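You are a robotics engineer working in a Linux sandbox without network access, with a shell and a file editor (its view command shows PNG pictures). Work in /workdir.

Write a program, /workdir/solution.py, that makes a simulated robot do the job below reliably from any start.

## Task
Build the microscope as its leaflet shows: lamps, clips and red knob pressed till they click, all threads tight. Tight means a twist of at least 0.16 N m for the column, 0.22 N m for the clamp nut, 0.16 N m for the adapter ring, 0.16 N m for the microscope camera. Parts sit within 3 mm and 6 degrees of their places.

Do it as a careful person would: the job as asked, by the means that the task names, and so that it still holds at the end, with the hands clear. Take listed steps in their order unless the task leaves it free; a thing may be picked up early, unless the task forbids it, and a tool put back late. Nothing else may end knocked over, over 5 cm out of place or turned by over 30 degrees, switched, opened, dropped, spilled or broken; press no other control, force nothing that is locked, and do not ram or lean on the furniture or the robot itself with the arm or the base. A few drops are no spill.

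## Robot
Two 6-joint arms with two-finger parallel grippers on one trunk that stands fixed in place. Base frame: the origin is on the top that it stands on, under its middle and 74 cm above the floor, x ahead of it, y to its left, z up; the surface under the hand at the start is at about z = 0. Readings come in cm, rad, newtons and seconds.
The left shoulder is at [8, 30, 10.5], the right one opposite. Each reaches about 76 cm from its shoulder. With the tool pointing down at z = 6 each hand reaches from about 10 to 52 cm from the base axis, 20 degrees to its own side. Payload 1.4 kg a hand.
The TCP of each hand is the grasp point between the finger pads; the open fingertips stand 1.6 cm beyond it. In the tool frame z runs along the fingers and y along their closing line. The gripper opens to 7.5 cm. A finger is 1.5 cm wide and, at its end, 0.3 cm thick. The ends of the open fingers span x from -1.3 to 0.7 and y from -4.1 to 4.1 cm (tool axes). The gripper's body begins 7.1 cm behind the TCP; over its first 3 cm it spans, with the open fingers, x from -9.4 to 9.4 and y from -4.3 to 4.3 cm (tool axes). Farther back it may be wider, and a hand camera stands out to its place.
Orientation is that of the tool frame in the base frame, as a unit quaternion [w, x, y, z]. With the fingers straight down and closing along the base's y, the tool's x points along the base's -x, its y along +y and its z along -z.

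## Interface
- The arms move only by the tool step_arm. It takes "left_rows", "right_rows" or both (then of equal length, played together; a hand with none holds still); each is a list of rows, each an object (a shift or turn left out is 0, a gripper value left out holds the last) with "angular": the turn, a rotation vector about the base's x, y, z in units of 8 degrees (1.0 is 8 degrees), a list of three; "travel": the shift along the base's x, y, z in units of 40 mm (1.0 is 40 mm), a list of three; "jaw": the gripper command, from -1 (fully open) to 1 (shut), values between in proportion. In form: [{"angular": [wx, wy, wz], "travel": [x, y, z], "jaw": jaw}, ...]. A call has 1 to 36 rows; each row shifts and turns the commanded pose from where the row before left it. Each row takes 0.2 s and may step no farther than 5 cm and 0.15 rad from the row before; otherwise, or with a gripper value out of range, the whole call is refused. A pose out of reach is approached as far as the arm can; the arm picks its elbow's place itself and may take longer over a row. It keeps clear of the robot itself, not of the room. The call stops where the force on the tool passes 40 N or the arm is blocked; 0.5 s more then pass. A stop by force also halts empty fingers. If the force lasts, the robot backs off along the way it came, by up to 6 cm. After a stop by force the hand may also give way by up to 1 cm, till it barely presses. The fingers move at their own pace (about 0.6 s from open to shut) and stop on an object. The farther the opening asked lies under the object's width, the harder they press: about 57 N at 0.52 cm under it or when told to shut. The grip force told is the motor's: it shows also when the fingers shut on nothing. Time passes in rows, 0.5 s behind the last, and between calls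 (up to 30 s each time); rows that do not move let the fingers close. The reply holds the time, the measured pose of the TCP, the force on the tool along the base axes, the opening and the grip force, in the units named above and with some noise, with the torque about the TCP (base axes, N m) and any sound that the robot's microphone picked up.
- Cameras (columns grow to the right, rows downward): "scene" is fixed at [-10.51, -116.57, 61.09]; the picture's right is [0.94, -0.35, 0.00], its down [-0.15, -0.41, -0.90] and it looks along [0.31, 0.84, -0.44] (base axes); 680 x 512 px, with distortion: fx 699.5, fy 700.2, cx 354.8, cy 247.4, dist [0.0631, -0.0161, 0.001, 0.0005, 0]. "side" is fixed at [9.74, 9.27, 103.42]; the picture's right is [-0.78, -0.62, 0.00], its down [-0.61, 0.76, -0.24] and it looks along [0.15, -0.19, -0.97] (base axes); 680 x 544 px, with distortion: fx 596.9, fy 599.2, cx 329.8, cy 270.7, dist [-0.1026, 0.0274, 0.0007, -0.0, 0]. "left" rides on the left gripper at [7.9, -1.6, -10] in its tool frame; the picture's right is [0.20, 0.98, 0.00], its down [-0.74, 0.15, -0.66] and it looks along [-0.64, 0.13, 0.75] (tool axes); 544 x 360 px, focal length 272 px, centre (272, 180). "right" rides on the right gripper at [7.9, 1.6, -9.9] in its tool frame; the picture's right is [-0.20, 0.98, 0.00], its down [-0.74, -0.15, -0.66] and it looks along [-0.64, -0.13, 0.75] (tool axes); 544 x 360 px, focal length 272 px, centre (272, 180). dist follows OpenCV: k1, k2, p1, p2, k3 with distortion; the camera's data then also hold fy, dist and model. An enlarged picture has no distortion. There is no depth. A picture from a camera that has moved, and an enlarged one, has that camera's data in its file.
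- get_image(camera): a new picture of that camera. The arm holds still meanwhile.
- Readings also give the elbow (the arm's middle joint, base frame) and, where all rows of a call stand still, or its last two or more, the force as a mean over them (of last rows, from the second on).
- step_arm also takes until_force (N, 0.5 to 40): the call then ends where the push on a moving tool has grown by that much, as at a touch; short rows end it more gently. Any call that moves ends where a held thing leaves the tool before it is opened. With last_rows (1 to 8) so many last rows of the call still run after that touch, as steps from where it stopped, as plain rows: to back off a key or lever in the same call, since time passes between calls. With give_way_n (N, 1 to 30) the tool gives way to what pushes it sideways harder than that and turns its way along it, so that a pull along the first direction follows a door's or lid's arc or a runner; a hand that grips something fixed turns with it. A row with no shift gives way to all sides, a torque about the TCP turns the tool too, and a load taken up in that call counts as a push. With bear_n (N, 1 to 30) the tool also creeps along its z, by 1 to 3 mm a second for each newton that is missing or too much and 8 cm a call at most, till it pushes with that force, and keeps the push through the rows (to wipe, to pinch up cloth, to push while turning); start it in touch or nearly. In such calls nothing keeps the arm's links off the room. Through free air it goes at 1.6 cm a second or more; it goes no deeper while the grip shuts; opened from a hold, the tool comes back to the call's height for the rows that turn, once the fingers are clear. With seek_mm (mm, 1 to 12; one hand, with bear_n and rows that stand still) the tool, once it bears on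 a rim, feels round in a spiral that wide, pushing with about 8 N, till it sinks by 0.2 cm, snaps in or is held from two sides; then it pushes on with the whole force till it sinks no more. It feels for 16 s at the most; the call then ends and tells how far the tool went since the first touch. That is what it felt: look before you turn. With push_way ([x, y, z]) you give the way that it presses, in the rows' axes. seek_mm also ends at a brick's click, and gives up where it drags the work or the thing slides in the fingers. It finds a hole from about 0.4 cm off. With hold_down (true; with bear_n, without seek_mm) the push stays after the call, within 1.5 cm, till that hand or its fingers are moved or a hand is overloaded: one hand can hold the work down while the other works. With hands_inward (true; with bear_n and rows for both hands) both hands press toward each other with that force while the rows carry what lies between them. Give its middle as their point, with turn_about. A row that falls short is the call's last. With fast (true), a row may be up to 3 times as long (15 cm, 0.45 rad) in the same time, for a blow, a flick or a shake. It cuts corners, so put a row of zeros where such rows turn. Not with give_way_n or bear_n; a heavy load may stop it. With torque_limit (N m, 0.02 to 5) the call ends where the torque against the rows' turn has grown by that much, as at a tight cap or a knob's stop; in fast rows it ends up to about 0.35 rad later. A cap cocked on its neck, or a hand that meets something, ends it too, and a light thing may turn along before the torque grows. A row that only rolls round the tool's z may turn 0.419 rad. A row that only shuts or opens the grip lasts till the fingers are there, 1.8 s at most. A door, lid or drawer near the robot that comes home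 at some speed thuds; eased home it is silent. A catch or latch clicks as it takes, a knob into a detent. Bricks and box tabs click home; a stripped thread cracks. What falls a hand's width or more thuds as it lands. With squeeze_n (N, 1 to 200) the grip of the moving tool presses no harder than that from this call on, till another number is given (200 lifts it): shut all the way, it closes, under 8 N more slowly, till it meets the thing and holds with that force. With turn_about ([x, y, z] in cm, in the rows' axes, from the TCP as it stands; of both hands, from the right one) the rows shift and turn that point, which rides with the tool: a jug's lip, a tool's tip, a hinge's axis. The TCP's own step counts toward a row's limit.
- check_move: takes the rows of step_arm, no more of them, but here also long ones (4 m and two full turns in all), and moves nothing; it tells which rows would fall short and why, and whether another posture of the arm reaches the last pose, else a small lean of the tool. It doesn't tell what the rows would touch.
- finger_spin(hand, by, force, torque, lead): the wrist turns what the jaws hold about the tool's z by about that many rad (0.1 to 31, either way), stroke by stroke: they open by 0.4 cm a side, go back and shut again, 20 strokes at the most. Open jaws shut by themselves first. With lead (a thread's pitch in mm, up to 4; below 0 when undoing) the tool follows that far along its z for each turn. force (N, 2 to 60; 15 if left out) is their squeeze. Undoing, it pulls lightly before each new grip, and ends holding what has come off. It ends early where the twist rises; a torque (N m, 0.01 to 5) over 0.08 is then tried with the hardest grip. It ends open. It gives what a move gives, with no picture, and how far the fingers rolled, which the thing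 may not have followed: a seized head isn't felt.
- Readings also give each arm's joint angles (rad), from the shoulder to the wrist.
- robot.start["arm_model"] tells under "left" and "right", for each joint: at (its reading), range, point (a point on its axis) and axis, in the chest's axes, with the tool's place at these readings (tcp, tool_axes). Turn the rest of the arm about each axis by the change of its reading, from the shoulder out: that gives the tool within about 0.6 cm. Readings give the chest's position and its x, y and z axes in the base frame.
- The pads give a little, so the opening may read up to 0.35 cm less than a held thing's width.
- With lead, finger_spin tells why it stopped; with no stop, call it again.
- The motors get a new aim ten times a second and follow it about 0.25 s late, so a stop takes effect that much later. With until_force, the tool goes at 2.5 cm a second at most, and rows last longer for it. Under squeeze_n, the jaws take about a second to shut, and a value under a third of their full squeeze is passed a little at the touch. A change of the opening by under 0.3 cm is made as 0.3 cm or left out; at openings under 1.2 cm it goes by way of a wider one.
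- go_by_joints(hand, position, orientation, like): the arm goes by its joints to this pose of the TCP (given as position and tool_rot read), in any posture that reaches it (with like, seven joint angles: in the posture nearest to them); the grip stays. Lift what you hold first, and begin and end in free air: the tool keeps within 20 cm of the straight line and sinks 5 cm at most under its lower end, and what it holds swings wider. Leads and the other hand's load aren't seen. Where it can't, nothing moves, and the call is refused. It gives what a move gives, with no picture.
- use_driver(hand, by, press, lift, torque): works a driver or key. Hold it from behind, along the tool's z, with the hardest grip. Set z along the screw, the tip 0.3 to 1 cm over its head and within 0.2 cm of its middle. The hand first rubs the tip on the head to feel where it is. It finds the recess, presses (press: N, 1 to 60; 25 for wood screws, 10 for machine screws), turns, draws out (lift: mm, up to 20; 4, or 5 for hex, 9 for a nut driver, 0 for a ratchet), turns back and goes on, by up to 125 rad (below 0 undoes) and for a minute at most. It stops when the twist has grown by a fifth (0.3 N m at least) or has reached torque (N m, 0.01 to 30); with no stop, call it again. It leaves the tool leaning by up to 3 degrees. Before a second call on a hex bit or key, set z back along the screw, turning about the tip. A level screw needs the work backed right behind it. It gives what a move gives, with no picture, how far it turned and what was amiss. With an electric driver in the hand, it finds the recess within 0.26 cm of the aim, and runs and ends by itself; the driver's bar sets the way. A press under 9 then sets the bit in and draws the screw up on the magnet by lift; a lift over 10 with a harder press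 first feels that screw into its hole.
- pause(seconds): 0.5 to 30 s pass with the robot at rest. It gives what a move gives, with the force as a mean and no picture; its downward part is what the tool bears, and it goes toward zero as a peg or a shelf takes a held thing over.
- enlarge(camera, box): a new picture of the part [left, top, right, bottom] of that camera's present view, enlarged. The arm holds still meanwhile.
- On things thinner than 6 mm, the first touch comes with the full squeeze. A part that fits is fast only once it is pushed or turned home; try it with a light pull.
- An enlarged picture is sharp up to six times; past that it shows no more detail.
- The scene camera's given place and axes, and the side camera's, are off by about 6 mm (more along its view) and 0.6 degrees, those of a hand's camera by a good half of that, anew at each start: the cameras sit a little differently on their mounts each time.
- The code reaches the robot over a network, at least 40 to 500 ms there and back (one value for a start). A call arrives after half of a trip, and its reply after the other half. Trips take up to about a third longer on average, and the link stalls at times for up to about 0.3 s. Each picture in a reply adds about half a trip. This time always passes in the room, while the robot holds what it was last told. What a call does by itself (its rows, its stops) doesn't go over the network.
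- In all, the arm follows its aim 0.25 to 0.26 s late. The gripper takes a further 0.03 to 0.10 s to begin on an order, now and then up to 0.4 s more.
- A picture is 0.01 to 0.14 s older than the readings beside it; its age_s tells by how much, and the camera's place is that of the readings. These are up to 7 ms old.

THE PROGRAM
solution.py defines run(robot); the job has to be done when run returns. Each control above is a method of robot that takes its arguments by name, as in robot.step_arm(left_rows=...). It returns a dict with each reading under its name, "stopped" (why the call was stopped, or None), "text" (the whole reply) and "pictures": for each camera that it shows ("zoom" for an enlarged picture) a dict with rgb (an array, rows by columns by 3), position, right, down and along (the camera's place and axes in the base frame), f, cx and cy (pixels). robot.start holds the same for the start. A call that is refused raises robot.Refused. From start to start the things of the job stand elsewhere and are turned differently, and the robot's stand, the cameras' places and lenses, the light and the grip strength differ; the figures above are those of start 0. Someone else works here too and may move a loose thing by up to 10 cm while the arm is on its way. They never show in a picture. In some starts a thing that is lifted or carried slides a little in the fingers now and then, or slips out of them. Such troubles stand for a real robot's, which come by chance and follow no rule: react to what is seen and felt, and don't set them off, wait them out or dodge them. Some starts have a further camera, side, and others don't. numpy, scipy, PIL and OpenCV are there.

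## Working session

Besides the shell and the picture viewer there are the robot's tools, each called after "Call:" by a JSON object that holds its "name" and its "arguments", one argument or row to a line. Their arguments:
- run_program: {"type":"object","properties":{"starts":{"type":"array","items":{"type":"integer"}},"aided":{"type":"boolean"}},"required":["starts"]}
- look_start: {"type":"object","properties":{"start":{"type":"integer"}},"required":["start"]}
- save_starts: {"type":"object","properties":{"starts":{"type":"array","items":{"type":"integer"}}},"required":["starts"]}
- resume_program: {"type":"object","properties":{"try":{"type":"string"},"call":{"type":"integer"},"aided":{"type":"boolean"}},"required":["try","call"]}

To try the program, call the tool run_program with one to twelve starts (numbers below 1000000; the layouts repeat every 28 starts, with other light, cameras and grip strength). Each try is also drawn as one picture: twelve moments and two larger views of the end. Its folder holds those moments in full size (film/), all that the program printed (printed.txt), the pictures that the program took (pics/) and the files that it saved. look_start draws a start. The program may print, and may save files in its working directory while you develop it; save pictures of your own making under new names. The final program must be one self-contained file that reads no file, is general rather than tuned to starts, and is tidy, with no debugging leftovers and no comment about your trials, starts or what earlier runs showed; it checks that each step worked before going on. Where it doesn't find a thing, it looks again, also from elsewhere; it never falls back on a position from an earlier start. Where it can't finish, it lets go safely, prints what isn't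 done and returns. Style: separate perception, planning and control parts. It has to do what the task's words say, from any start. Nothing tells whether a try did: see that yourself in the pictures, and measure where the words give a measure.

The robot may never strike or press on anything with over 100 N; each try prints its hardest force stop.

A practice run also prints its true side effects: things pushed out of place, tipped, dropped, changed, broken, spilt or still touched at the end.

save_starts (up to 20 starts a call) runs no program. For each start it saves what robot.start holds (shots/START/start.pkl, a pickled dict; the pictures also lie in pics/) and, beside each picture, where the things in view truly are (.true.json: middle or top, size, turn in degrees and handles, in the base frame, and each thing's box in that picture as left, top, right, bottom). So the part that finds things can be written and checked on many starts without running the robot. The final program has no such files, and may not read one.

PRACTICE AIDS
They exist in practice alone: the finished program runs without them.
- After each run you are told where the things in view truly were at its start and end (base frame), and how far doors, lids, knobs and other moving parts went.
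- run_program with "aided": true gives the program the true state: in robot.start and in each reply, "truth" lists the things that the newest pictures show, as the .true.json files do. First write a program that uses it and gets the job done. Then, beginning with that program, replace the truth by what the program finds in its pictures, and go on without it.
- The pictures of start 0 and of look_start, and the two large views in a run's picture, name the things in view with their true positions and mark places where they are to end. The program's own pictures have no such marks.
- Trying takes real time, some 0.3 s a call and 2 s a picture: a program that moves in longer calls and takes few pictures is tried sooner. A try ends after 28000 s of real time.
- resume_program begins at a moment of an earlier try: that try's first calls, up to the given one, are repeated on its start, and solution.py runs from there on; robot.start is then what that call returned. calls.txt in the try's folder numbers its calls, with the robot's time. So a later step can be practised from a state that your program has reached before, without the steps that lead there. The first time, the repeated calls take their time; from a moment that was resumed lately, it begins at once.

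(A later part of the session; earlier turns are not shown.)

```bash
cd /workdir && sed -n 1,290p src/h_grasp.py
```

```text
from g_plan import *

# =====================================================================================
# Planning, part 2: where each part belongs, and how to hold it on its way there.
# =====================================================================================

PAD = np.array([(x, 0, z) for x in np.arange(-2.5, 0.6, 0.1) for z in np.arange(-0.8, 1.45, 0.1)
                if x > -0.57 - 0.86 * (1.44 - z)])
LEANS = np.arange(-84, 91, 7) * DEG


class Grip:
    """Two opposite faces of a part: their distance, the heights they span, and the fingertips' height.

    Flat faces are met with the hand heading along them; round ones (along is None) from any side.
    A spare grip serves to move the part about or to steady it, but not to put it home.  All is told in a frame that
    is the part's own one turned by some angle about x."""

    leans, slack, is_brace = LEANS, 1.3, False

    def __init__(self, width, span, tip, at=(0, 0), along=None, leeway=0, cost=0.0, spare=False, tipped=0):
        self.width, self.span, self.tip, self.at, self.cost, self.spare = width, span, tip, at, cost, spare
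        self.along, self.frame = along, pose(turn=rot(EX * tipped * DEG))
        self.middle = apply(self.frame, (*at, tip + 0.5))
        self.opening, self.ajar = min(width + self.slack, OPEN), min(width + 0.9, OPEN)
        self.round_about = self.opening if along is None else OPEN
        self.headings = DEG * (np.arange(0, 360, 12) if along is None else
                               np.add.outer((along, along + 180), np.arange(-leeway, leeway + 1, 12)).ravel())

    def attitudes(self, attempt):
        """Headings and leans to try; those of each further attempt lie between the ones before."""
        sideways, over = wrap(attempt * np.array([0.382, 0.586]), 1)
        return product(self.headings + sideways * 12 * DEG * (len(self.headings) > 2), self.leans + over * 5 * DEG)

    def tool(self, heading, lean):
        """The tool's pose in the part's frame."""
        turn = tool_turn(heading, lean)
        pad = PAD @ turn.T
        height = pad[:, 2] - pad[:, 2].min() + self.tip
        middle = pad[(height >= self.span[0]) & (height <= self.span[1])].mean(0)
        return self.frame @ pose((*(self.at - middle[:2]), self.tip - pad[:, 2].min()), turn)


class Brace(Grip):
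    """A spare grip from the side, which leaves the other hand room for turning something above."""

    is_brace = True


class Pinch(Brace):
    """A brace on a narrow flange, with the fingers' straight edges."""

    leans, slack = np.array([83, 88]) * DEG, 2.4

    def tool(self, heading, lean):
        turn = tool_turn(heading, lean)
        return pose(EZ * self.tip - turn @ (0.58, 0, 0.4), turn)


class Sidelong(Grip):
    """A grip at some height on a part that has toppled: the fingertips reach only a little past its axis."""

    leans = np.r_[-139:-40:7, 41:140:7] * DEG

    def __init__(self, width, height, cost=0.5, **options):
        super().__init__(width, None, height - 0.5, cost=cost, **options)
        self.past = np.clip(0.33 * width, 0.35, 1.0)

    def tool(self, heading, lean):
        turn = tool_turn(heading, lean)
        pad = PAD @ turn.T
        beyond = pad @ unit(turn[:, 2] * (1, 1, 0))
        touching = pad[np.abs(beyond.max() - self.past - beyond) < 0.08]
        return self.frame @ pose((*self.at, self.tip + 0.5) - touching.mean(0), turn)


class Upturned(Sidelong):
    """A spare grip that takes a part which lies upside down, and lays it on its side."""

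    leans = np.array([-135, -133, 135, 137, 139, 141]) * DEG

    def __init__(self, width, height, **options):
        super().__init__(width, height, spare=True, **options)
        self.past = 0.5 * self.past + 0.1


class Thread:
    """The twist (N m) that makes it tight, a squeeze (N) that slips well above that, and what turns along with it.

    The pitch is given where the hand's camera can't see the part go down."""

    def __init__(self, tight, squeeze, drags=None, pitch=0.0):
        self.tight, self.squeeze, self.drags, self.pitch = tight, squeeze, drags, pitch


class Part:
    """joint tells how the part is joined to its host, and seat is its pose on that.

    Heights over the seat: depth is where it first meets the host, and rest where it stops before it is pressed or
    screwed; from slide it may go the rest of the way by itself.  The first lead of its way down is a loose fit.
    lift is how far it has to rise out of its holder, and play how far its yaw may be off (None: any yaw will do).
    sag is how it tilts (degrees about x and y) as long as it isn't clamped, and snap the push (N) that should make it click."""

    def __init__(self, joint, host, seat, depth, grips, rest=0.0, slide=0.0, lead=0.0, lift=0.0, play=None, weight=0.0,
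                 sag=(0, 0), thread=None, snap=28):
        self.thread, self.snap, self.is_poised = thread, snap, slide >= depth
        self.joint, self.host, self.seat, self.depth, self.grips = joint, host, upright(*seat), depth, grips
        self.rest, self.slide, self.lead, self.lift, self.weight = rest, slide, lead, lift, weight
        self.any_yaw, self.play = play is None, np.inf if play is None else play * DEG
        self.sag = pose(EZ * 2.6 * np.hypot(*sag) * DEG, rot(np.r_[sag, 0] * DEG))


def on_stud(z, grips, joint="loose", **options):
    return Part(joint, "base", (*COLUMN_AT, z), 22.56 - z, grips, **options)


def on_shaft(z, grips, **options):
    return on_stud(z, grips, lead=1.7, **options)


def far_ring(width, height, tip):
    return Grip(width, (0, height), tip, (0, -ARM_LENGTH), cost=0.5, spare=True)


PARTS = {
    "knob": Part("click", "base", (*KNOB_AT, 2.28), 1.04, [Grip(2.22, (0, 1.55), 0.4)], rest=0.24),
    "plate": Part("loose", "base", (*STAGE_AT, 2.0), 0.5,
                  [Grip(5.98, (0, 0.56), z, cost=cost) for z, cost in ((-0.1, 0), (0.25, 2), (0.42, 4))], slide=0.5, lift=0.3),
    **{f"clip {i + 1}": Part("click", "base", (*at, 2.87), 0.7, [Grip(1.14, (0.2, 1.15), 0.42, along=90, leeway=48)],
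                             rest=0.1, lift=0.7, play=3, snap=15) for i, at in enumerate(CLIPS_AT)},
    **{f"lamp {i + 1}": Part("click", "base", (*at, 3.19), 1.0, [Grip(1.5, (0, 2.3), 0.95)], rest=0.2, lift=1.0, play=3)
       for i, at in enumerate(LAMPS_AT)},
    "column": Part("thread", "base", (*COLUMN_AT, 2.58), 1.47,
                   [Grip(2.0, (5, 18), z, cost=0.01 * z) for z in (7, 10, 13, 15.5)], rest=0.6, lift=2.0, weight=3.5,
                   thread=Thread(0.16, 50, pitch=0.15)),
    "collar": on_shaft(7.57, [Grip(3.56, (0, 1.18), 0.25)], slide=11),
    "lamp bracket": on_shaft(8.77, [Grip(3.4, (0, 1.96), 0.25), far_ring(6.6, 0.95, 0.25)], slide=10, play=0.8,
                             sag=(1.3, 0)),
    "spacer": on_shaft(10.77, [Grip(3.0, (0, 4.47), z) for z in (1.2, 2.6)], slide=8),
    "ring light": Part("loose", "lamp bracket", (0, -ARM_LENGTH, 0.28), 0.67, [Grip(5.6, (0, 2.19), 0.95)]),
    "focus arm": on_shaft(15.27, [Grip(3.6, (0, 3.96), z) for z in (0.8, 2.0)] + [far_ring(5.2, 2.96, 0.8)],
                          slide=3, play=0.8, weight=2.0, sag=(1.2, 0)),
    "screen bracket": on_shaft(19.27, [Grip(3.4, (0, 1.56), 0.25)]
                               + [Grip(2.3, (0, 1.76), 0.25, (x, 0), 0, spare=True) for x in (7, 9.5, 12)]
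                               + [Brace(1.76, (-1.15, 1.15), -1.1, (x, 0.88), 0, spare=True, tipped=90) for x in (11, 13.5)],
                               play=0.8, sag=(0, 6.5)),
    "washer": on_stud(20.87, [Grip(3.0, (0, 0.28), -0.3), Grip(3.0, (0, 0.28), 0.01, cost=2)], slide=0.9, lift=0.5,
                      sag=(0, 6.5)),
    "nut": on_stud(21.17, [Grip(3.6, (0.8, 2.1), 0.5)], "thread", rest=0.75, thread=Thread(0.22, 40, "screen bracket")),
    "lens": Part("loose", "focus arm", (0, -ARM_LENGTH, -3.01), 5.97,
                 [Grip(3.42, (6.5, 8.89), 6.75), Pinch(4.4, (5.97, 6.48), 6.2, spare=True)], weight=2.0),
    "adapter": Part("thread", "lens", (0, 0, 8.89), 0.57, [Grip(3.6, (0, 1.78), 0.25), Grip(3.6, (0, 1.78), 0.8, cost=0.6)],
                    rest=0.25, thread=Thread(0.16, 20)),
    "camera": Part("thread", "adapter", (0, 0, 1.78), 0.57,
                   [Grip(4.8, (1.05, 3.95), z, along=a) for a in (0, 90) for z in (1.2, 2.0, 2.8)], rest=0.25,
                   thread=Thread(0.16, 22, "lens")),
    "monitor": Part("loose", "screen bracket", (9.47, 0, 0.66), 1.1,
                    [Grip(1.4, (0, 7.15), z, (x, 0), 0, cost=0.05 * abs(x))
                     for x in (-4.3, -2, 2, 4.3) for z in (2.5, 3.5, 4.5, 5.4)], lift=1.5, play=3, weight=1.5),
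}

# Further grips, for parts that have toppled.
TOPPLED = {
    "knob": [Sidelong(2.22, 1.0), Upturned(2.22, 0.2)],
    "clip": [Sidelong(1.14, 0.85), Sidelong(1.14, 1.1, 0.8),
             *[Sidelong(0.1, z, 2.0, along=0, spare=True, tipped=90) for z in (2.2, 3.2)]],
    "lamp": [Sidelong(1.5, 1.5), Sidelong(0.52, 3.5, 1.0), Sidelong(1.48, -0.7, 1.0, at=(0, 5.1), tipped=120)],
    "column": [Sidelong(2.0, z, 0.05 * z) for z in (6.5, 9, 12)],
    "collar": [Sidelong(3.56, 0.7)],
    "spacer": [Sidelong(3.0, z) for z in (2.0, 3.3)],
    "ring light": [Sidelong(5.6, 1.5), Upturned(5.6, 0.6)],
    "screen bracket": [Grip(1.76, (-1.15, 1.15), -0.5, (x, side * 0.88), 0, spare=True, tipped=side * 90)
                       for x in (7, 10, 13) for side in (-1, 1)],
    "nut": [Sidelong(3.6, 1.5), Upturned(3.6, 0.8)],
    "lens": [Sidelong(3.42, 7.6), Sidelong(3.8, 3.8, spare=True)],
    "adapter": [Sidelong(3.6, 0.9), Upturned(3.6, 0.45)],
    "camera": [grip for a in (0, 90) for grip in (Sidelong(4.8, 2.5, along=a), Upturned(4.8, 1.8, along=a))],
    "monitor": [Grip(7.15, (-0.7, 0.7), -0.35, (x, side * 3.575), 0, spare=True, tipped=side * 90)
                for x in (-3.5, 0, 3.5) for side in (-1, 1)]}


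def seat_of(belief, name, z=0.0, yaw=0.0):
    return belief.place(PARTS[name].host) @ PARTS[name].seat @ upright(0, 0, z, yaw)


def least_clearance(room, tools, body, limit=1.0):
    """The least clearance over some tool poses; -1 if one is out of reach."""
    postures = [room.reach(tool) for tool in tools]
    if any(q is None for q in postures):
        return -1.0
    least = limit
    for q in postures:
        least = min(least, room.clearance(q, body, limit))
        if least < 0:
            break
    return least


def way_out(room, tool, body, turn=np.zeros(3), length=4.5):
    """The pose at the end of the freest straight way out from a tool pose, or None; turn is made with each cm."""
    here, depth, back = max(least_clearance(room, [tool], body), 0), room.overlap([tool], body), -tool[:3, 2]
    ahead = unit((tool[:3, 3] - arm_foot(room.hand)) * (1, 1, 0))
    plain = (back, EZ, unit(back + EZ), unit(back * (1, 1, 0)), unit(back * (1, 1, 0.3)), unit(EZ + 0.25 * ahead))
    slanting = [tool[:3, :3] @ unit((np.cos(a), np.sin(a), -z)) for z in (2, 1, 0.5, 0) for a in np.arange(8) * np.pi / 4]
    best, most = None, 0.0
    for far, ways, enough in ((length, plain, 1.2), (0.6 * length, plain, 1.2), (1.6 * length, plain, 0.5),
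                              (length, slanting, 1.2), (0.6 * length, slanting, 0.5)):
        for way in ways:
            tools = [shifted(turned(tool, s * turn, tool[:3, 3]), s * way) for s in np.linspace(0, far, 2 + int(far / 0.8))[1:]]
            end = least_clearance(room, tools[-1:], body, 1.6) if way.any() else -1
            if (end > most + 0.1 and least_clearance(room, tools, body) > min(here - 0.08, 0.35)
                    and room.overlap(tools, body) < depth + 0.15):
                best, most = tools[-1], end
        if most > enough:
            break
    return best if most > 0.5 else None


class Putting:
    """How a held part is brought home: its yaw on the seat, how far it slides by itself, and a cost."""

    def __init__(self, room, name, grip, hold, yaw):
        part, self.yaw, self.cost = PARTS[name], yaw, np.inf
        self.tool = seat_of(room.belief, name, 0, yaw) @ hold
        shut, ajar = (hand_body(room.hand, round(min(grip.width + more, OPEN), 1)) for more in (0, 0.9))
        clear = least_clearance(room, [shifted(self.tool, EZ * (part.depth + 1.0))], shut)
        heights = np.linspace(part.depth, 0, 2 + int(part.depth / 0.8)) if part.slide > 1 else (part.depth, part.slide)
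        self.slide = np.inf
        for height in heights if clear > 0.15 else ():
            here = least_clearance(room, [shifted(self.tool, EZ * height)], ajar)
            if here < (0.5 if height > part.slide > 1 or self.slide <= part.slide else 0.03):
                break
            self.slide, clear = height, min(clear, here)
        if self.slide <= part.slide:
            room_left = min(joint_room(room.reach(shifted(self.tool, EZ * z))) for z in (self.slide, part.depth + 1.0))
            self.cost = (tight_cost(clear) + 0.15 * self.slide + 4 * max(0, 0.2 - room_left)
                         + (abs(yaw) * shows_yaw(name) if is_makeshift(part, grip) else press_cost(room, part, self.tool)))


def tight_cost(clearance):
    return 0.25 / (clearance + 0.1)


def press_cost(room, part, tool):
    """A press is firmest where it leaves the soft wrist unloaded."""
    q = room.reach(tool) if part.joint == "click" else None
    return 0.0 if q is None else 8 * np.linalg.norm(weight_torques(room.hand, q)[3:])


def puttings(room, name, grip, hold):
    """The ways to put a part home that is held so (the tool's pose in its frame), the best first."""
    part = PARTS[name]
    yaws = [] if grip.spare else range(0, 360, 12) if part.any_yaw else range(-96, 97, 16) if is_makeshift(part, grip) else [0]
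    return sorted([p for p in (Putting(room, name, grip, hold, yaw * DEG) for yaw in yaws) if p.cost < np.inf],
                  key=lambda p: p.cost)


def is_makeshift(part, grip):
    """Whether a grip only gets a part into its socket, to be taken again for turning it true and pressing it."""
    return part.joint == "click" and isinstance(grip, Sidelong)


class Taking:
    """One way for a hand to hold a part."""

    def __init__(self, hand, grip, heading, lean):
        self.hand, self.grip, self.heading, self.lean = hand, grip, heading, lean
        self.hold, self.body = grip.tool(heading, lean), hand_body(hand, round(grip.opening, 1))

    def is_above_table(self, place):
        return apply(place @ self.hold, self.body.points)[:, 2].min() > 0.13

    def cost_at(self, room, place, lift):
        """The cost of taking the part at a place and lifting it; infinite where that can't be done."""
        tool = place @ self.hold
        low, high = room.reach(tool), room.reach(shifted(tool, EZ * lift))
        clear = -1 if low is None or high is None else room.clearance(low, self.body, 0.6)
        if clear < 0.1:
            return np.inf
        return (tight_cost(clear) + self.grip.cost + 0.5 * abs(self.lean - 20 * DEG) + 4 * max(0, 0.2 - joint_room(high))
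                + 0.1 * np.abs(low[4:] - (np.pi / 2, 0)).sum() + 0.07 * max(0, -SIDE[self.hand] * tool[1, 3] - 12)
                + 0.8 * max(0, 2 - own_room(room.error, low)))


@lru_cache(4)
def all_takings(name, attempt, is_lying):
    """The holds in which the open hand is clear of the part itself."""
    grips = PARTS[name].grips + TOPPLED.get(kind(name), []) * is_lying
    takings = [Taking(hand, grip, *attitude) for hand in SIDE for grip in grips for attitude in grip.attitudes(attempt)]
    return [t for t in takings
```

```bash
cd /workdir && sed -n 290,560p src/h_grasp.py
```

```text
    return [t for t in takings
            if shape_of(name).distance(inv(t.hold), t.body.points, 0.5) > min(0.3, 0.3 * (t.grip.opening - t.grip.width))]


def ranked(pairs):
    """The (cost, choice) pairs that are possible, the cheapest first."""
    return sorted([pair for pair in pairs if pair[0] < np.inf], key=lambda pair: pair[0])


class Planner:
    """Chooses how to get one part from where it is to its seat; shunned are (hand, tool pose) pairs that have failed."""

    def __init__(self, belief, name, shunned=(), attempt=0, leave_out=()):
        self.belief, self.name, self.part, self.onward, self.shunned = belief, name, PARTS[name], {}, shunned
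        self.is_stuck, self.is_lying = attempt >= 2, bool(tilt_of(belief.place(name)) > 0.7)
        self.takings = all_takings(name, attempt, self.is_lying)
        self.rooms = {hand: Room(belief, hand, leave_out, other_arm=False, daring=True) for hand in SIDE}
        self.without = {hand: Room(belief, hand, [name, *belief.riders(name)], other_arm=False) for hand in SIDE}

    def onward_cost(self, taking):
        key = taking.hand, taking.grip, taking.lean, self.part.any_yaw or taking.heading
        if key not in self.onward:
            ways = puttings(self.without[taking.hand], self.name, taking.grip, taking.hold)
            self.onward[key] = ways[0].cost if ways else np.inf
        return self.onward[key]

    def pickings(self, lift=None):
        place, lift = self.belief.place(self.name), self.part.lift + 1.5 if lift is None else lift
        found = ranked((t.cost_at(self.rooms[t.hand], place, lift), t) for t in self.takings)
        return ranked((cost + self.drawback(t, place @ t.hold), t) for cost, t in found)

    def drawback(self, taking, tool):
        """The cost of taking a part unseen, or much as in an attempt that did not come off."""
        eye = apply(tool, CAMERA_MOUNT[taking.hand][:3, 3] - 2 * EZ)
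        repeats = [max(0.4 * self.is_stuck, 1 - gap(tool, old)[1] / 0.8) for hand, old in self.shunned if hand == taking.hand]
        return 2.0 * self.without[taking.hand].hides(eye, tool[:3, 3]) + 2.5 * sum(repeats)

    def direct(self):
        """Holds that serve from where the part lies all the way to its seat, and keep well off the robot's body."""
        return ranked((cost + self.onward_cost(t), t) for cost, t in self.pickings()
                      if self.rooms[t.hand].reach(self.belief.place(self.name) @ t.hold, spare=1.4) is not None)

    def first_holds(self, spots):
        """The holds to start with; those that need no change of hold come first, until several attempts have failed."""
        direct = self.direct()[:25]
        if not self.is_stuck:
            yield from direct
        detours = self.detours(self.pickings(), spots)[:25]
        yield from ranked([(cost, way.first) for cost, way in detours] + direct * self.is_stuck)

    def in_place(self):
        """Holds for setting right a part that is on its host already."""
        seat = seat_of(self.belief, self.name, 0, self.part.any_yaw * yaw_of(self.belief.local[self.name]))
        return ranked((cost + t.cost_at(self.without[t.hand], seat, 0) - 0.12 * np.hypot(*t.grip.at)
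                       + press_cost(self.without[t.hand], self.part, seat @ t.hold), t) for cost, t in self.pickings(0))

    def finals(self, most, rest=None):
        """Some good holds for putting the part home, in which it can be taken from a pose of rest."""
        return some_of(ranked((self.onward_cost(t), t) for t in self.takings if rest is None or t.is_above_table(rest)), most)

    def best_at(self, choices, place, lift):
        return ranked((cost + t.cost_at(self.without[t.hand], place, lift), t) for cost, t in choices)

    def partners(self, first, finals):
        return [(cost, t) for cost, t in finals if t.hand != first.hand and hands_apart(first, t) > 2.4]

    def rests(self):
        """The ways to set the part aside: upright if it can stand; a toppled one also on its side, and on the base,
        beside which the hand can go lower."""
        rests, up = [poses[0] for poses in any_way(self.name)], self.belief.place(self.name)[2, :3]
        standing = [rest for rest in rests if is_standing(rest)]
        lying = sorted([rest for rest in rests if 0.7 < tilt_of(rest) < 1.9], key=lambda rest: -rest[2, :3] @ up)
        raised = [shifted(rest, EZ * FLOORS["base"][2]) for rest in standing + lying[:1] * shows_yaw(self.name)]
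        return standing + (lying[:1] + raised + lying[1:] * (self.name in ("monitor", "camera"))) * self.is_lying

    def free_places(self, rest, spots):
        """For spot after spot on the table, or on the base if a pose of rest is that high, the turns that have room there."""
        skin, points, base = shape_of(self.name).skin(0.6), self.without["left"].trees[0][0].data, self.belief.place("base")
        level = apply(rest, skin)[:, 2].min()
        is_raised, tree = level > 1, cKDTree(points[points[:, 2] > level + 0.1], balanced_tree=False)
        feet = skin[apply(rest, skin)[:, 2] < level + 0.2]
        for spot in RANDOM.permutation(apply(base, np.mgrid[-6:7:2, -9:10:2, 0:1].reshape(3, -1).T))[:, :2] if is_raised else spots:
            places = [upright(*spot, 0, yaw) @ rest for yaw in np.arange(0, 360, 30) * DEG]
            yield [place for place in places
                   if tree.query(apply(place, skin), distance_upper_bound=4)[0].min() > (1.2 if is_raised or self.is_stuck else 3.0)
                   and (not is_raised or (np.abs(apply(inv(base) @ place, feet)[:, :2]) + 1 < FLOORS["base"][:2]).all())]

    def by_table(self, firsts, seconds, spots, drop=0.0):
        """Ways to set the part aside with one of the first holds, so that it can be taken with one of the second.

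        seconds gives those for a pose of rest."""
        found = []
        for rest in [shifted(rest, drop * EZ) for rest in self.rests()]:
            downs = some_of([(cost, t) for cost, t in firsts if t.is_above_table(rest)], 40)
            ups = seconds(rest) if downs and not found else []
            for places in self.free_places(rest, spots) if ups else ():
                for place in places:
                    down = self.best_at(downs, place, 3)
                    up = self.best_at(ups, place, 3) if down else []
                    found += [(down[0][0] + up[0][0] + 2 / len(up), Detour(down[0][1], place, None, drop))] if up else []
                if len(found) > 25:
                    break
        return found

    def resting_places(self, holds, spots):
        """Ways to set the part aside with one of some holds; if need be it is let go a little above the table."""
        for drop in (0.0, 0.4, 0.9):
            found = self.by_table(holds, lambda rest: some_of(holds, 40), spots, drop)
            if found:
                break
        return ranked(found)

    def by_hand(self, firsts):
        """Ways to pass the part from one of the first holds to the other hand."""
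        finals, found = self.finals(12), []
        partners = {first: self.partners(first, finals) for _, first in firsts}
        firsts = [(cost, first) for cost, first in firsts if partners[first]]
        for _ in range(2000 if firsts else 0):
            place = upright(*RANDOM.uniform((16, -32, 6, 0), (42, 26, 18, 2 * np.pi)))
            place = place @ pose(turn=rot(EY * RANDOM.uniform(-0.6, 0.6)))
            for cost, first in self.best_at([firsts[i] for i in RANDOM.permutation(len(firsts))[:6]], place, 1)[:1]:
                for more, final in self.best_at(partners[first], place, 1)[:1]:
                    postures = {t.hand: joints_for(t.hand, place @ t.hold) for t in (first, final)}
                    bodies = {t.hand: t.body.holding(shape_of(self.name), inv(t.hold)) for t in (first, final)}
                    if min(arms_apart(self.belief, postures),
                           *[self.without[hand].clearance(postures[hand], bodies[hand]) for hand in SIDE]) > 2.0:
                        found.append((cost + more + 0.3 * tilt_of(place), Detour(first, place, final)))
            if len(found) > 25:
                break
        return found

    def detours(self, firsts, spots):
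        """Ways to get from one of the first holds to a final one, if need be by table and then from hand to hand."""
        found = self.by_table(firsts, lambda rest: self.finals(90, rest), spots) + self.by_hand(firsts)
        if not found:
            finals = self.finals(6)
            givers = [(0.0, t) for t in self.takings if abs(t.lean - 0.2) < 0.5 and self.partners(t, finals)]
            found = self.by_table(firsts, lambda rest: [givers[i] for i in thinned(len(givers), 90)], spots)
        return ranked(found)


class Detour:
    """A change of hold: the first hold brings the part to a place, within the taker's reach or some drop over the table."""

    def __init__(self, first, place, taker=None, drop=0.0):
        self.first, self.place, self.taker, self.drop = first, place, taker, drop


def obstacle(belief, name, attempt):
    """Of the parts that stand about, the one that is most in the way of taking some part."""
    def farness(other):
        return shape_of(other).distance(belief.place(other), belief.place(name)[None, :3, 3], 50) - 0.6 * height_of(other)

    standing = [other for other in PARTS if other != name and belief.parent[other] in (None, "tray")
                and any(is_standing(poses[0]) for poses in any_way(other)) and farness(other) < 9]
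    return max(sorted(standing, key=farness)[:4], default=None,
               key=lambda other: len(Planner(belief, name, (), attempt, [other]).pickings()))


def some_of(choices, most):
    """A sample of the better choices."""
    return [choices[i] for i in thinned(min(len(choices), 5 * most), most)]


def hands_apart(first, second):
    points = apply(inv(first.hold) @ second.hold, second.body.points)
    opening = round(first.grip.opening, 1)
    return min(shape.distance(np.eye(4), points, 5.0)
               for shape in (fingers_shape(opening), palm_shape(opening), camera_shape(first.hand)))


def arms_apart(belief, postures, openings=None):
    left, right = (belief.arm_things(hand, postures[hand], openings and openings[hand]) for hand in SIDE)
    points = np.vstack([apply(place, shape.skin(1.3)) for shape, place in left])
    return min(shape.distance(place, points, 5.0) for shape, place in right)


class Turning:
    """The longest stroke that a hand can make round a seated part: its first heading and its length."""

    def __init__(self, room, name, grip, lean):
        self.belief, self.name, self.hand, self.grip, self.lean = room.belief, name, room.hand, grip, lean
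        self.body, self.whole = hand_body(room.hand, round(grip.round_about, 1)), self
        self.first, self.facing, angles = 0.0, yaw_of(seat_of(self.belief, name)), np.arange(0, 360, 6) * DEG
        free = [room.reach(tool, 0.1) is not None and room.reach(shifted(tool, EZ), 0.07) is not None
                and least_clearance(room, [tool], self.body) > 0.5 for tool in map(self.tool, angles)]
        start, count = longest_run(free * 2)
        self.length = min(count - 1, 24) * 6 * DEG
        self.first = self.heading((start + (count - 1) / 2) * 6 * DEG - self.length / 2)

    @property
    def cost(self):
        return self.grip.cost + 0.5 * abs(self.lean - 30 * DEG) - self.length

    @property
    def is_useful(self):
        """A square part can be gripped afresh only a quarter turn back."""
        return self.length > (29 if is_round(self.name) else 95) * DEG

    def heading(self, angle):
        return self.first - angle

    def tool(self, angle, height=0.0):
        """The tool's pose at an angle along the stroke, which keeps its headings when the seat swings."""
        seat = seat_of(self.belief, self.name, height)
        return seat @ upright(0, 0, 0, self.facing - yaw_of(seat)) @ self.grip.tool(self.heading(angle), self.lean)

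    def arc(self, start, end, height=0.0):
        return [self.tool(angle, height) for angle in np.linspace(start, end, 2 + int(abs(end - start) / (7.9 * DEG)))]

    def beside(self, helper, opening):
        """The longest part of the stroke that keeps clear of the other arm; a square part is kept hold of meanwhile."""
        angles, part, other = np.arange(0, self.length + 0.01, 12 * DEG), copy(self), OTHER[self.hand]
        own, margin = (self.grip.round_about, 2.4) if is_round(self.name) else (self.grip.width, 1.75)
        free = [arms_apart(self.belief, {self.hand: joints_for(self.hand, self.tool(angle)), other: helper},
                           {self.hand: own, other: opening}) > margin for angle in angles]
        if not all(free):
            start, count = longest_run(free)
            part.first, part.length = self.heading(angles[start]), (count - 1) * 12 * DEG
        return part


def longest_run(flags):
    """Where the longest run of true flags begins, and its length."""
    runs = [[*flags, False].index(False, i) - i for i in range(len(flags))]
    return int(np.argmax(runs)), max(runs)


def turnings(belief, name):
    """The ways to turn a part on its thread, the best first."""
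    found = []
    for hand in SIDE:
        room = Room(belief, hand, [name], other_arm=False)
        for grip in {grip.tip: grip for grip in PARTS[name].grips}.values():
            for lean in grip.leans[grip.leans > 0]:
                skin = hand_body(hand, round(grip.round_about, 1)).points
                if all(shape_of(name).distance(upright(0, 0, 0, yaw), apply(grip.tool(0, lean), skin), 1.0) > 0.3
                       for yaw in (0, np.pi / 4)):
                    found.append(Turning(room, name, grip, lean))
    return sorted([turning for turning in found if turning.is_useful], key=lambda turning: turning.cost)


def steadied_turnings(belief, name, planner):
    """Ways to turn a part, each with a hold of the other hand on what would turn along."""
    held, found = PARTS[name].thread.drags, []
    holds, ways = planner(held).in_place(), turnings(belief, name)
    for hand in SIDE:
        best = sorted([way for way in ways if way.hand == hand], key=lambda way: -way.grip.tip)[:4]
        for cost, taking in some_of([(cost, t) for cost, t in holds if t.hand != hand and t.grip.is_brace], 50):
            helper = joints_for(taking.hand, belief.place(held) @ taking.hold)
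            parts = [way.beside(helper, taking.grip.ajar) for way in best]
            found += [(part.cost + 0.3 * cost, (part, taking)) for part in parts if part.length > 29 * DEG]
    return ranked(found)


def anchorings(belief, planner):
    """Holds of the right hand on the screen bracket that leave the left one room at the focus arm."""
    def postures(name, hand):
        return [(cost, t, joints_for(hand, belief.place(name) @ t.hold))
                for cost, t in planner(name).in_place() if t.hand == hand and t.grip.spare]

    rings = postures("focus arm", "left")[:3]
    return [(cost, t) for cost, t, q in postures("screen bracket", "right")[:40]
            if any(arms_apart(belief, {"left": ring, "right": q}, dict(left=OPEN, right=t.grip.width)) > 3.5 for _, _, ring in rings)]
```

```bash
cd /workdir && cat src/j_crew.py
```

```text
from i_control import *

# =====================================================================================
# Control, part 2: the two arms together, getting about and looking.
# =====================================================================================

TRAY_ZONE = Shape(box((31, 50), (-43, -22), (9, 21), BLACK))
SURVEY = (("left", (33, -9), 1.0), ("left", (38, 12), 1.0), ("left", (20, 8), 1.0), ("left", (22, 26), 1.0),
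          ("left", (30, -8), 0.6), ("right", (33, -13), 1.0), ("right", (32, -27), 1.0), ("right", (34, -42), 1.0))
PLAIN_RAYS, EDGE_RAYS = [(0, -0.3), (-0.55, -0.3), (0.55, -0.3)], [*product((-0.8, 0.8), (-0.3, -0.5))]
SHOW = np.array([1, 1, 1, 57.3, 57.3, 57.3])


def log(*words):
    pass


def checkpoint(*words):
    pass


class Missing(Trouble):
    """A thing that is not where it was thought to be."""

    def __init__(self, name):
        super().__init__(f"the {name} is not where it should be")
        self.name = name


def rest_postures(hand):
    """Postures that are out of the way, swung out farther and farther."""
    tool = pose(arm_foot(hand) + (19, 5 * SIDE[hand], 21), tool_turn(15 * DEG * SIDE[hand], 24 * DEG))
    return [joints_for(hand, turned(tool, EZ * SIDE[hand] * angle * DEG, arm_foot(hand))) for angle in (0, 25, 50, 75)]


def staleness(way, tried):
    """How much a direction of view is like those tried."""
    return sum(15 * max(0, way @ old - 0.8) for old in tried)


def points_of(name, place, heights=(-np.inf, np.inf)):
    """Some points on a part, between two heights on it."""
    skin = shape_of(name).skin(1.0)
    skin = skin[(skin[:, 2] > heights[0]) & (skin[:, 2] < heights[1])]
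    return apply(place, skin[thinned(len(skin), 60)])


class Crew:
    def __init__(self, robot, belief=None):
        self.belief = belief or Belief()
        self.eyes = Eyes(robot, self.belief)
        self.arms = {hand: Arm(robot, self.belief, hand) for hand in SIDE}
        self.sought = {name: Quest(name, True) for name in ON_TABLE}
        self.sought["tray"].ghosts = [(TRAY_ZONE, np.eye(4))]
        self.unproven, self.swept, self.busy, self.bench = {}, [], set(), None

    def room(self, hand, extra=(), **options):
        """As long as something is sought, the hand keeps above the tallest part."""
        quests = [*self.sought.values(), *self.unproven.values()]
        ghosts = [ghost for quest in quests for ghost in quest.ghosts]
        return Room(self.belief, hand, extra=[*extra, *ghosts], level=9.7 if quests else 0, **options)

    def may_move(self, hand):
        return hand not in self.busy and not self.belief.held(hand)

    def free_hand(self, spot):
        return min(SIDE, key=lambda hand: (not self.may_move(hand), -SIDE[hand] * (spot[1] + 5)))

    def rise(self, arm):
        """Up from the start pose, straight at first, leaning out as the wrist needs it."""
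        tool = arm.tool
        across = np.cross(EZ, unit((tool[:3, 3] - arm_foot(arm.hand)) * (1, 1, 0)))
        stages = [(tool[2, 3] + 2.5, 3), (18, 13)] + [(25.5, 29)] * (arm.hand == "right")
        raised = [(shifted(tool, EZ * (z - tool[2, 3])), lean) for z, lean in stages]
        arm.line(*[turned(t, -across * lean * DEG, t[:3, 3]) for t, lean in raised], step=1.5)

    def park(self, hand, stops=(None,)):
        """Rest an arm well away from some postures of the other one."""
        def apart(q):
            return min(5.0, *[arms_apart(self.belief, {hand: q, OTHER[hand]: stop}) for stop in stops])

        self.arms[hand].go(max(rest_postures(hand), key=apart), self.room(hand))

    def heed(self):
        """A part that has been seen to be gone from its place on the table may now be in the way anywhere."""
        for name in sorted(self.eyes.gone & set(PARTS)):
            self.eyes.gone.remove(name)
            if self.belief.knows(name) and self.belief.parent[name] is None:
                raise Missing(name)

    def go(self, hand, q, later=()):
        """Move one arm, and first the other one out of its way, also for the tool poses that come later."""
        self.heed()
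        arm, other = self.arms[hand], OTHER[hand]
        stops = [q] + [arm.posture(tool) for tool in later]
        if self.may_move(other) and any(arms_apart(self.belief, {hand: s, other: None}) < 4.5 for s in stops):
            self.park(other, stops)
        try:
            arm.go(q, self.room(hand))
        except NoWay:
            if self.may_move(other):
                self.park(other, [*stops, *np.linspace(arm.joints, q, 3)])
            arm.go(q, self.room(hand, apart=2.5))

    def keep_free(self, hand, tools):
        """Keep the other arm out of the space that this one is about to use."""
        arm = self.arms[hand]
        self.swept = [thing for tool in tools for thing in self.belief.arm_things(hand, arm.posture(tool))]

    def withdraw(self, hand, extra=()):
        """Draw a hand straight away from whatever it is close to, turning it a little if the joints need that."""
        arm, room = self.arms[hand], self.room(hand, extra, apart=0.5, daring=True)
        room.margin = min(JOINT_MARGIN, joint_room(arm.error.q) - 0.02)
        if room.clearance(arm.joints, room.body()) < 1.2:
            turns = [0.0 * EZ] + [rate * arm.tool[:3, axis] for axis in (1, 0, 2) for rate in (2 * DEG, -2 * DEG)]
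            ends = (way_out(room, arm.tool, room.body(), turn) for turn in turns)
            with suppress(Trouble):
                arm.line(next((end for end in ends if end is not None), shifted(arm.tool, -2.5 * arm.tool[:3, 2])))

    # ---------------------------------------------------------------- finding things

    def view_from(self, hand, points, distance, dislike, things=()):
        """Take a free hand to the best viewpoint for some points that it can get to, if need be to a cramped one."""
        for apart, rays in ((4.0, PLAIN_RAYS), (2.5, PLAIN_RAYS + EDGE_RAYS)) * self.may_move(hand):
            arm, room = self.arms[hand], self.room(hand, swept=self.swept, apart=apart)
            for _, q in zip(range(10), viewpoints(room, points, distance, dislike, things, rays)):
                with suppress(NoWay):
                    if effort(q, arm.joints) > 3:
                        arm.go(q, self.room(hand), 1)
                    return

    def look_at(self, spot, distance, steepness, hand, sure=0.6, tried=()):
        """Look for things round a spot on the table, from another side than those tried."""
        other = OTHER[hand]
        if self.may_move(other) and np.linalg.norm(self.arms[other].tool[:2, 3] - spot[:2]) < 22:
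            self.park(other)
        self.view_from(hand, [spot], distance, lambda way: 4 * abs(steepness - way[2]) + staleness(way, tried) / 2)
        self.look_round(hand, sure)

    def look_round(self, hand, sure=0.6):
        """Look for all that is sought; a smaller thing in the very place of a find was a piece of that one."""
        belief, view = self.belief, self.eyes.picture(hand)
        self.eyes.measure_fingers(view)
        self.eyes.measure_all(view)
        for name, quest in list(self.sought.items()):
            if name == "base" or belief.knows("base"):
                if self.eyes.search(view, name, quest, 0.47 if name == "tray" else sure):
                    log("found", name, untwist(belief.place(name)) * SHOW)
                    del self.sought[name]
                    if quest.has_fallen and not is_standing(belief.place(name)):
                        self.unproven[name] = quest
                    for other in belief.clashing(shape_of(name), belief.place(name)):
                        if other in PARTS and belief.parent[other] is None and shape_of(other).reach < shape_of(name).reach:
                            log("mistaken", other)
                            belief.forget(other)
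                            self.sought[other] = Quest(other, self.bench is None)
                    if belief.riders(name):
                        self.eyes.measure_all(view)

    def survey(self):
        for arm in self.arms.values():
            if arm.tool[2, 3] < 17:
                self.rise(arm)
        for hand, spot, steepness in SURVEY:
            self.look_at(np.array([*spot, 0]), 30, steepness, hand)
        self.find_all()
        self.bench = np.array([self.belief.place(name)[:2, 3] for name in self.belief.names()])

    def free_spots(self, name, *shunned):
        """Spots where the kit was laid out and away from some things, those between a part and the base first."""
        edges = ConvexHull(self.bench).equations
        spots = np.mgrid[16:45:4, -30:27:4].reshape(2, -1).T
        spots = spots[(spots @ edges[:, :2].T + edges[:, 2]).max(1) < 0]
        for other in shunned:
            spots = spots[np.linalg.norm(spots - self.belief.place(other)[:2, 3], axis=1) > 15]
        return spots[np.argsort(np.linalg.norm(spots - 0.5 * self.belief.place(name)[:2, 3] - (13, -3), axis=1))]

    def find(self, name):
        """Look for a thing that is not known: from several sides where there are hints of it, and all over the table."""
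        quest, steepness, looks = self.sought[name], cycle((0.8, 0.95, 0.65)), []

        def sides_tried(spot):
            return [way for old, way in looks if np.linalg.norm(spot - old) < 3]

        for sweep, (sure, shift) in enumerate(((0.6, 0), (0.53, -6), (0.47, 4))):
            spots, followed = [np.array([x + shift, y - shift, 0]) for y in (24, 8, -8, -24, -40) for x in (22, 38)], 0
            while spots and name in self.sought:
                hints = [spot for _, spot in sorted(quest.hints, key=lambda hint: -hint[0]) if len(sides_tried(spot)) < 3 + sweep]
                spot, followed = (hints[0], followed + 1) if hints and followed < 7 else (spots.pop(0), followed)
                log("looking for", name, spot)
                hand = self.free_hand(spot)
                self.look_at(spot, 22 + shape_of(name).reach, next(steepness), hand, sure, sides_tried(spot))
                looks.append((spot, unit(self.belief.place(hand + " eye")[:3, 3] - spot)))
        if name in self.sought:
            raise Trouble(f"the {name} is not to be found")

    def find_all(self):
        for _ in range(2 * len(self.sought) + 5):
            if self.sought:
                self.find(next(iter(self.sought)))
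            while self.unproven:
                name, quest = next(iter(self.unproven.items()))
                if self.belief.knows(name) and not self.size_up(name):
                    quest.mistakes.append(self.belief.place(name))
                    self.belief.forget(name)
                    self.sought[name] = quest
                del self.unproven[name]
        if self.sought:
            raise Trouble(f"the {next(iter(self.sought))} is not to be made out")

    def find_again(self, name):
        """Look for a thing that has been moved or has fallen, first round the place where it was."""
        belief = self.belief
        was = apply(belief.place(name), shape_of(name).middle) * (1, 1, 0)
        tall = [name, *belief.riders(name)] if belief.parent[name] or belief.riders(name) else []
        self.sought[name] = Quest(name, False, [(shape_of(thing), belief.place(thing)) for thing in tall], [(0.43, was)])
        self.eyes.gone.discard(name)
        belief.forget(name)
        self.look_round(min(SIDE, key=lambda hand: np.linalg.norm(self.arms[hand].tool[:3, 3] - was)))
        self.find_all()

    def size_up(self, name):
        """Whether further views bear out a thing that was found lying; they also tell how it leans."""
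        points, tried, sound = points_of(name, self.belief.place(name)), [], []
        while sum(sound) < 2 and len(sound) < 4:
            hand = self.free_hand(points[0])
            self.watch(hand, name, points, tried, 0.75)
            sound.append(self.eyes.measure(self.eyes.close_up(hand, points), name, 0.72).sound)
        log("sized up", name, sound, self.belief.place(name)[:3, 3], -self.belief.place(name)[2, :3])
        return sum(sound) == 2

    # ---------------------------------------------------------------- measuring things

    def survey_site(self, hand, name, points):
        """A picture enlarged round some points, in which the parts in place, but for one, have been measured."""
        belief, view = self.belief, self.eyes.close_up(hand, points)
        for other in belief.names():
            if other != name and belief.root(other) == "base":
                self.eyes.measure(view, other, 0.6)
        return view

    def inspect(self, hand, name, points):
        view = self.survey_site(hand, name, points)
        fit = self.eyes.measure(view, name, 0.55)
        return fit.sound or fit.count > 60 and self.eyes.measure_widely(view, name)

    def confirm(self, name, hand):
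        """Whether a thing is about where it should be, as seen by a hand's camera that is brought to look."""
        points = points_of(name, self.belief.place(name))
        if self.sees(hand, name, points) < 0.5:
            self.watch(hand, name, points, height=0.7)
        return self.inspect(hand, name, points)

    def relocate(self, name):
        """Whether a thing is about where it should be, as seen from any of several sides."""
        place, tried = self.belief.place(name), []
        points = points_of(name, place)
        circle = np.vstack([points_of(name, place @ upright(0, 0, 0, yaw)) for yaw in np.arange(4) * np.pi / 2])
        for hand in 2 * sorted(SIDE, key=lambda hand: -SIDE[hand] * points[0, 1]):
            self.watch(hand, name, points, tried, 0.65)
            if self.inspect(hand, name, points):
                return True
            if self.belief.parent[name] and shows_yaw(name) and self.eyes.measure_turned(self.eyes.close_up(hand, circle), name):
                return True
        return False

    def sees(self, hand, name, points):
        """The share of some points on a part that a hand's camera sees from where it is."""
        belief = self.belief
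        eye, local = belief.place(hand + " eye")[:3, 3], apply(inv(belief.place(hand + " eye")), points)
        inside = (np.abs(FOCAL * local[:, :2]) < PICTURE / 2 * local[:, 2:]).all(1) & (local[:, 2] < 32)
        things = belief.things([name]) + belief.hand_things(hand) + belief.arm_things(OTHER[hand])
        return inside.mean() * share_seen(eye, points, things)

    def watch(self, hand, name, points, tried=None, height=0.4):
        """Bring a hand's camera to see some points across the other camera's line of sight, from a side not tried."""
        belief, middle, tried = self.belief, np.mean(points, axis=0), [] if tried is None else tried
        first = unit(belief.place(OTHER[hand] + " eye")[:3, 3] - middle)

        def dislike(way):
            return 3 * (way @ first) ** 2 + 2 * abs(way[2] - height) + staleness(way, tried)

        self.view_from(hand, points, 20, dislike, belief.things([name]) + belief.arm_things(OTHER[hand]))
        tried.append(unit(belief.place(hand + " eye")[:3, 3] - middle))
        self.eyes.measure_all(self.eyes.picture(hand))
```

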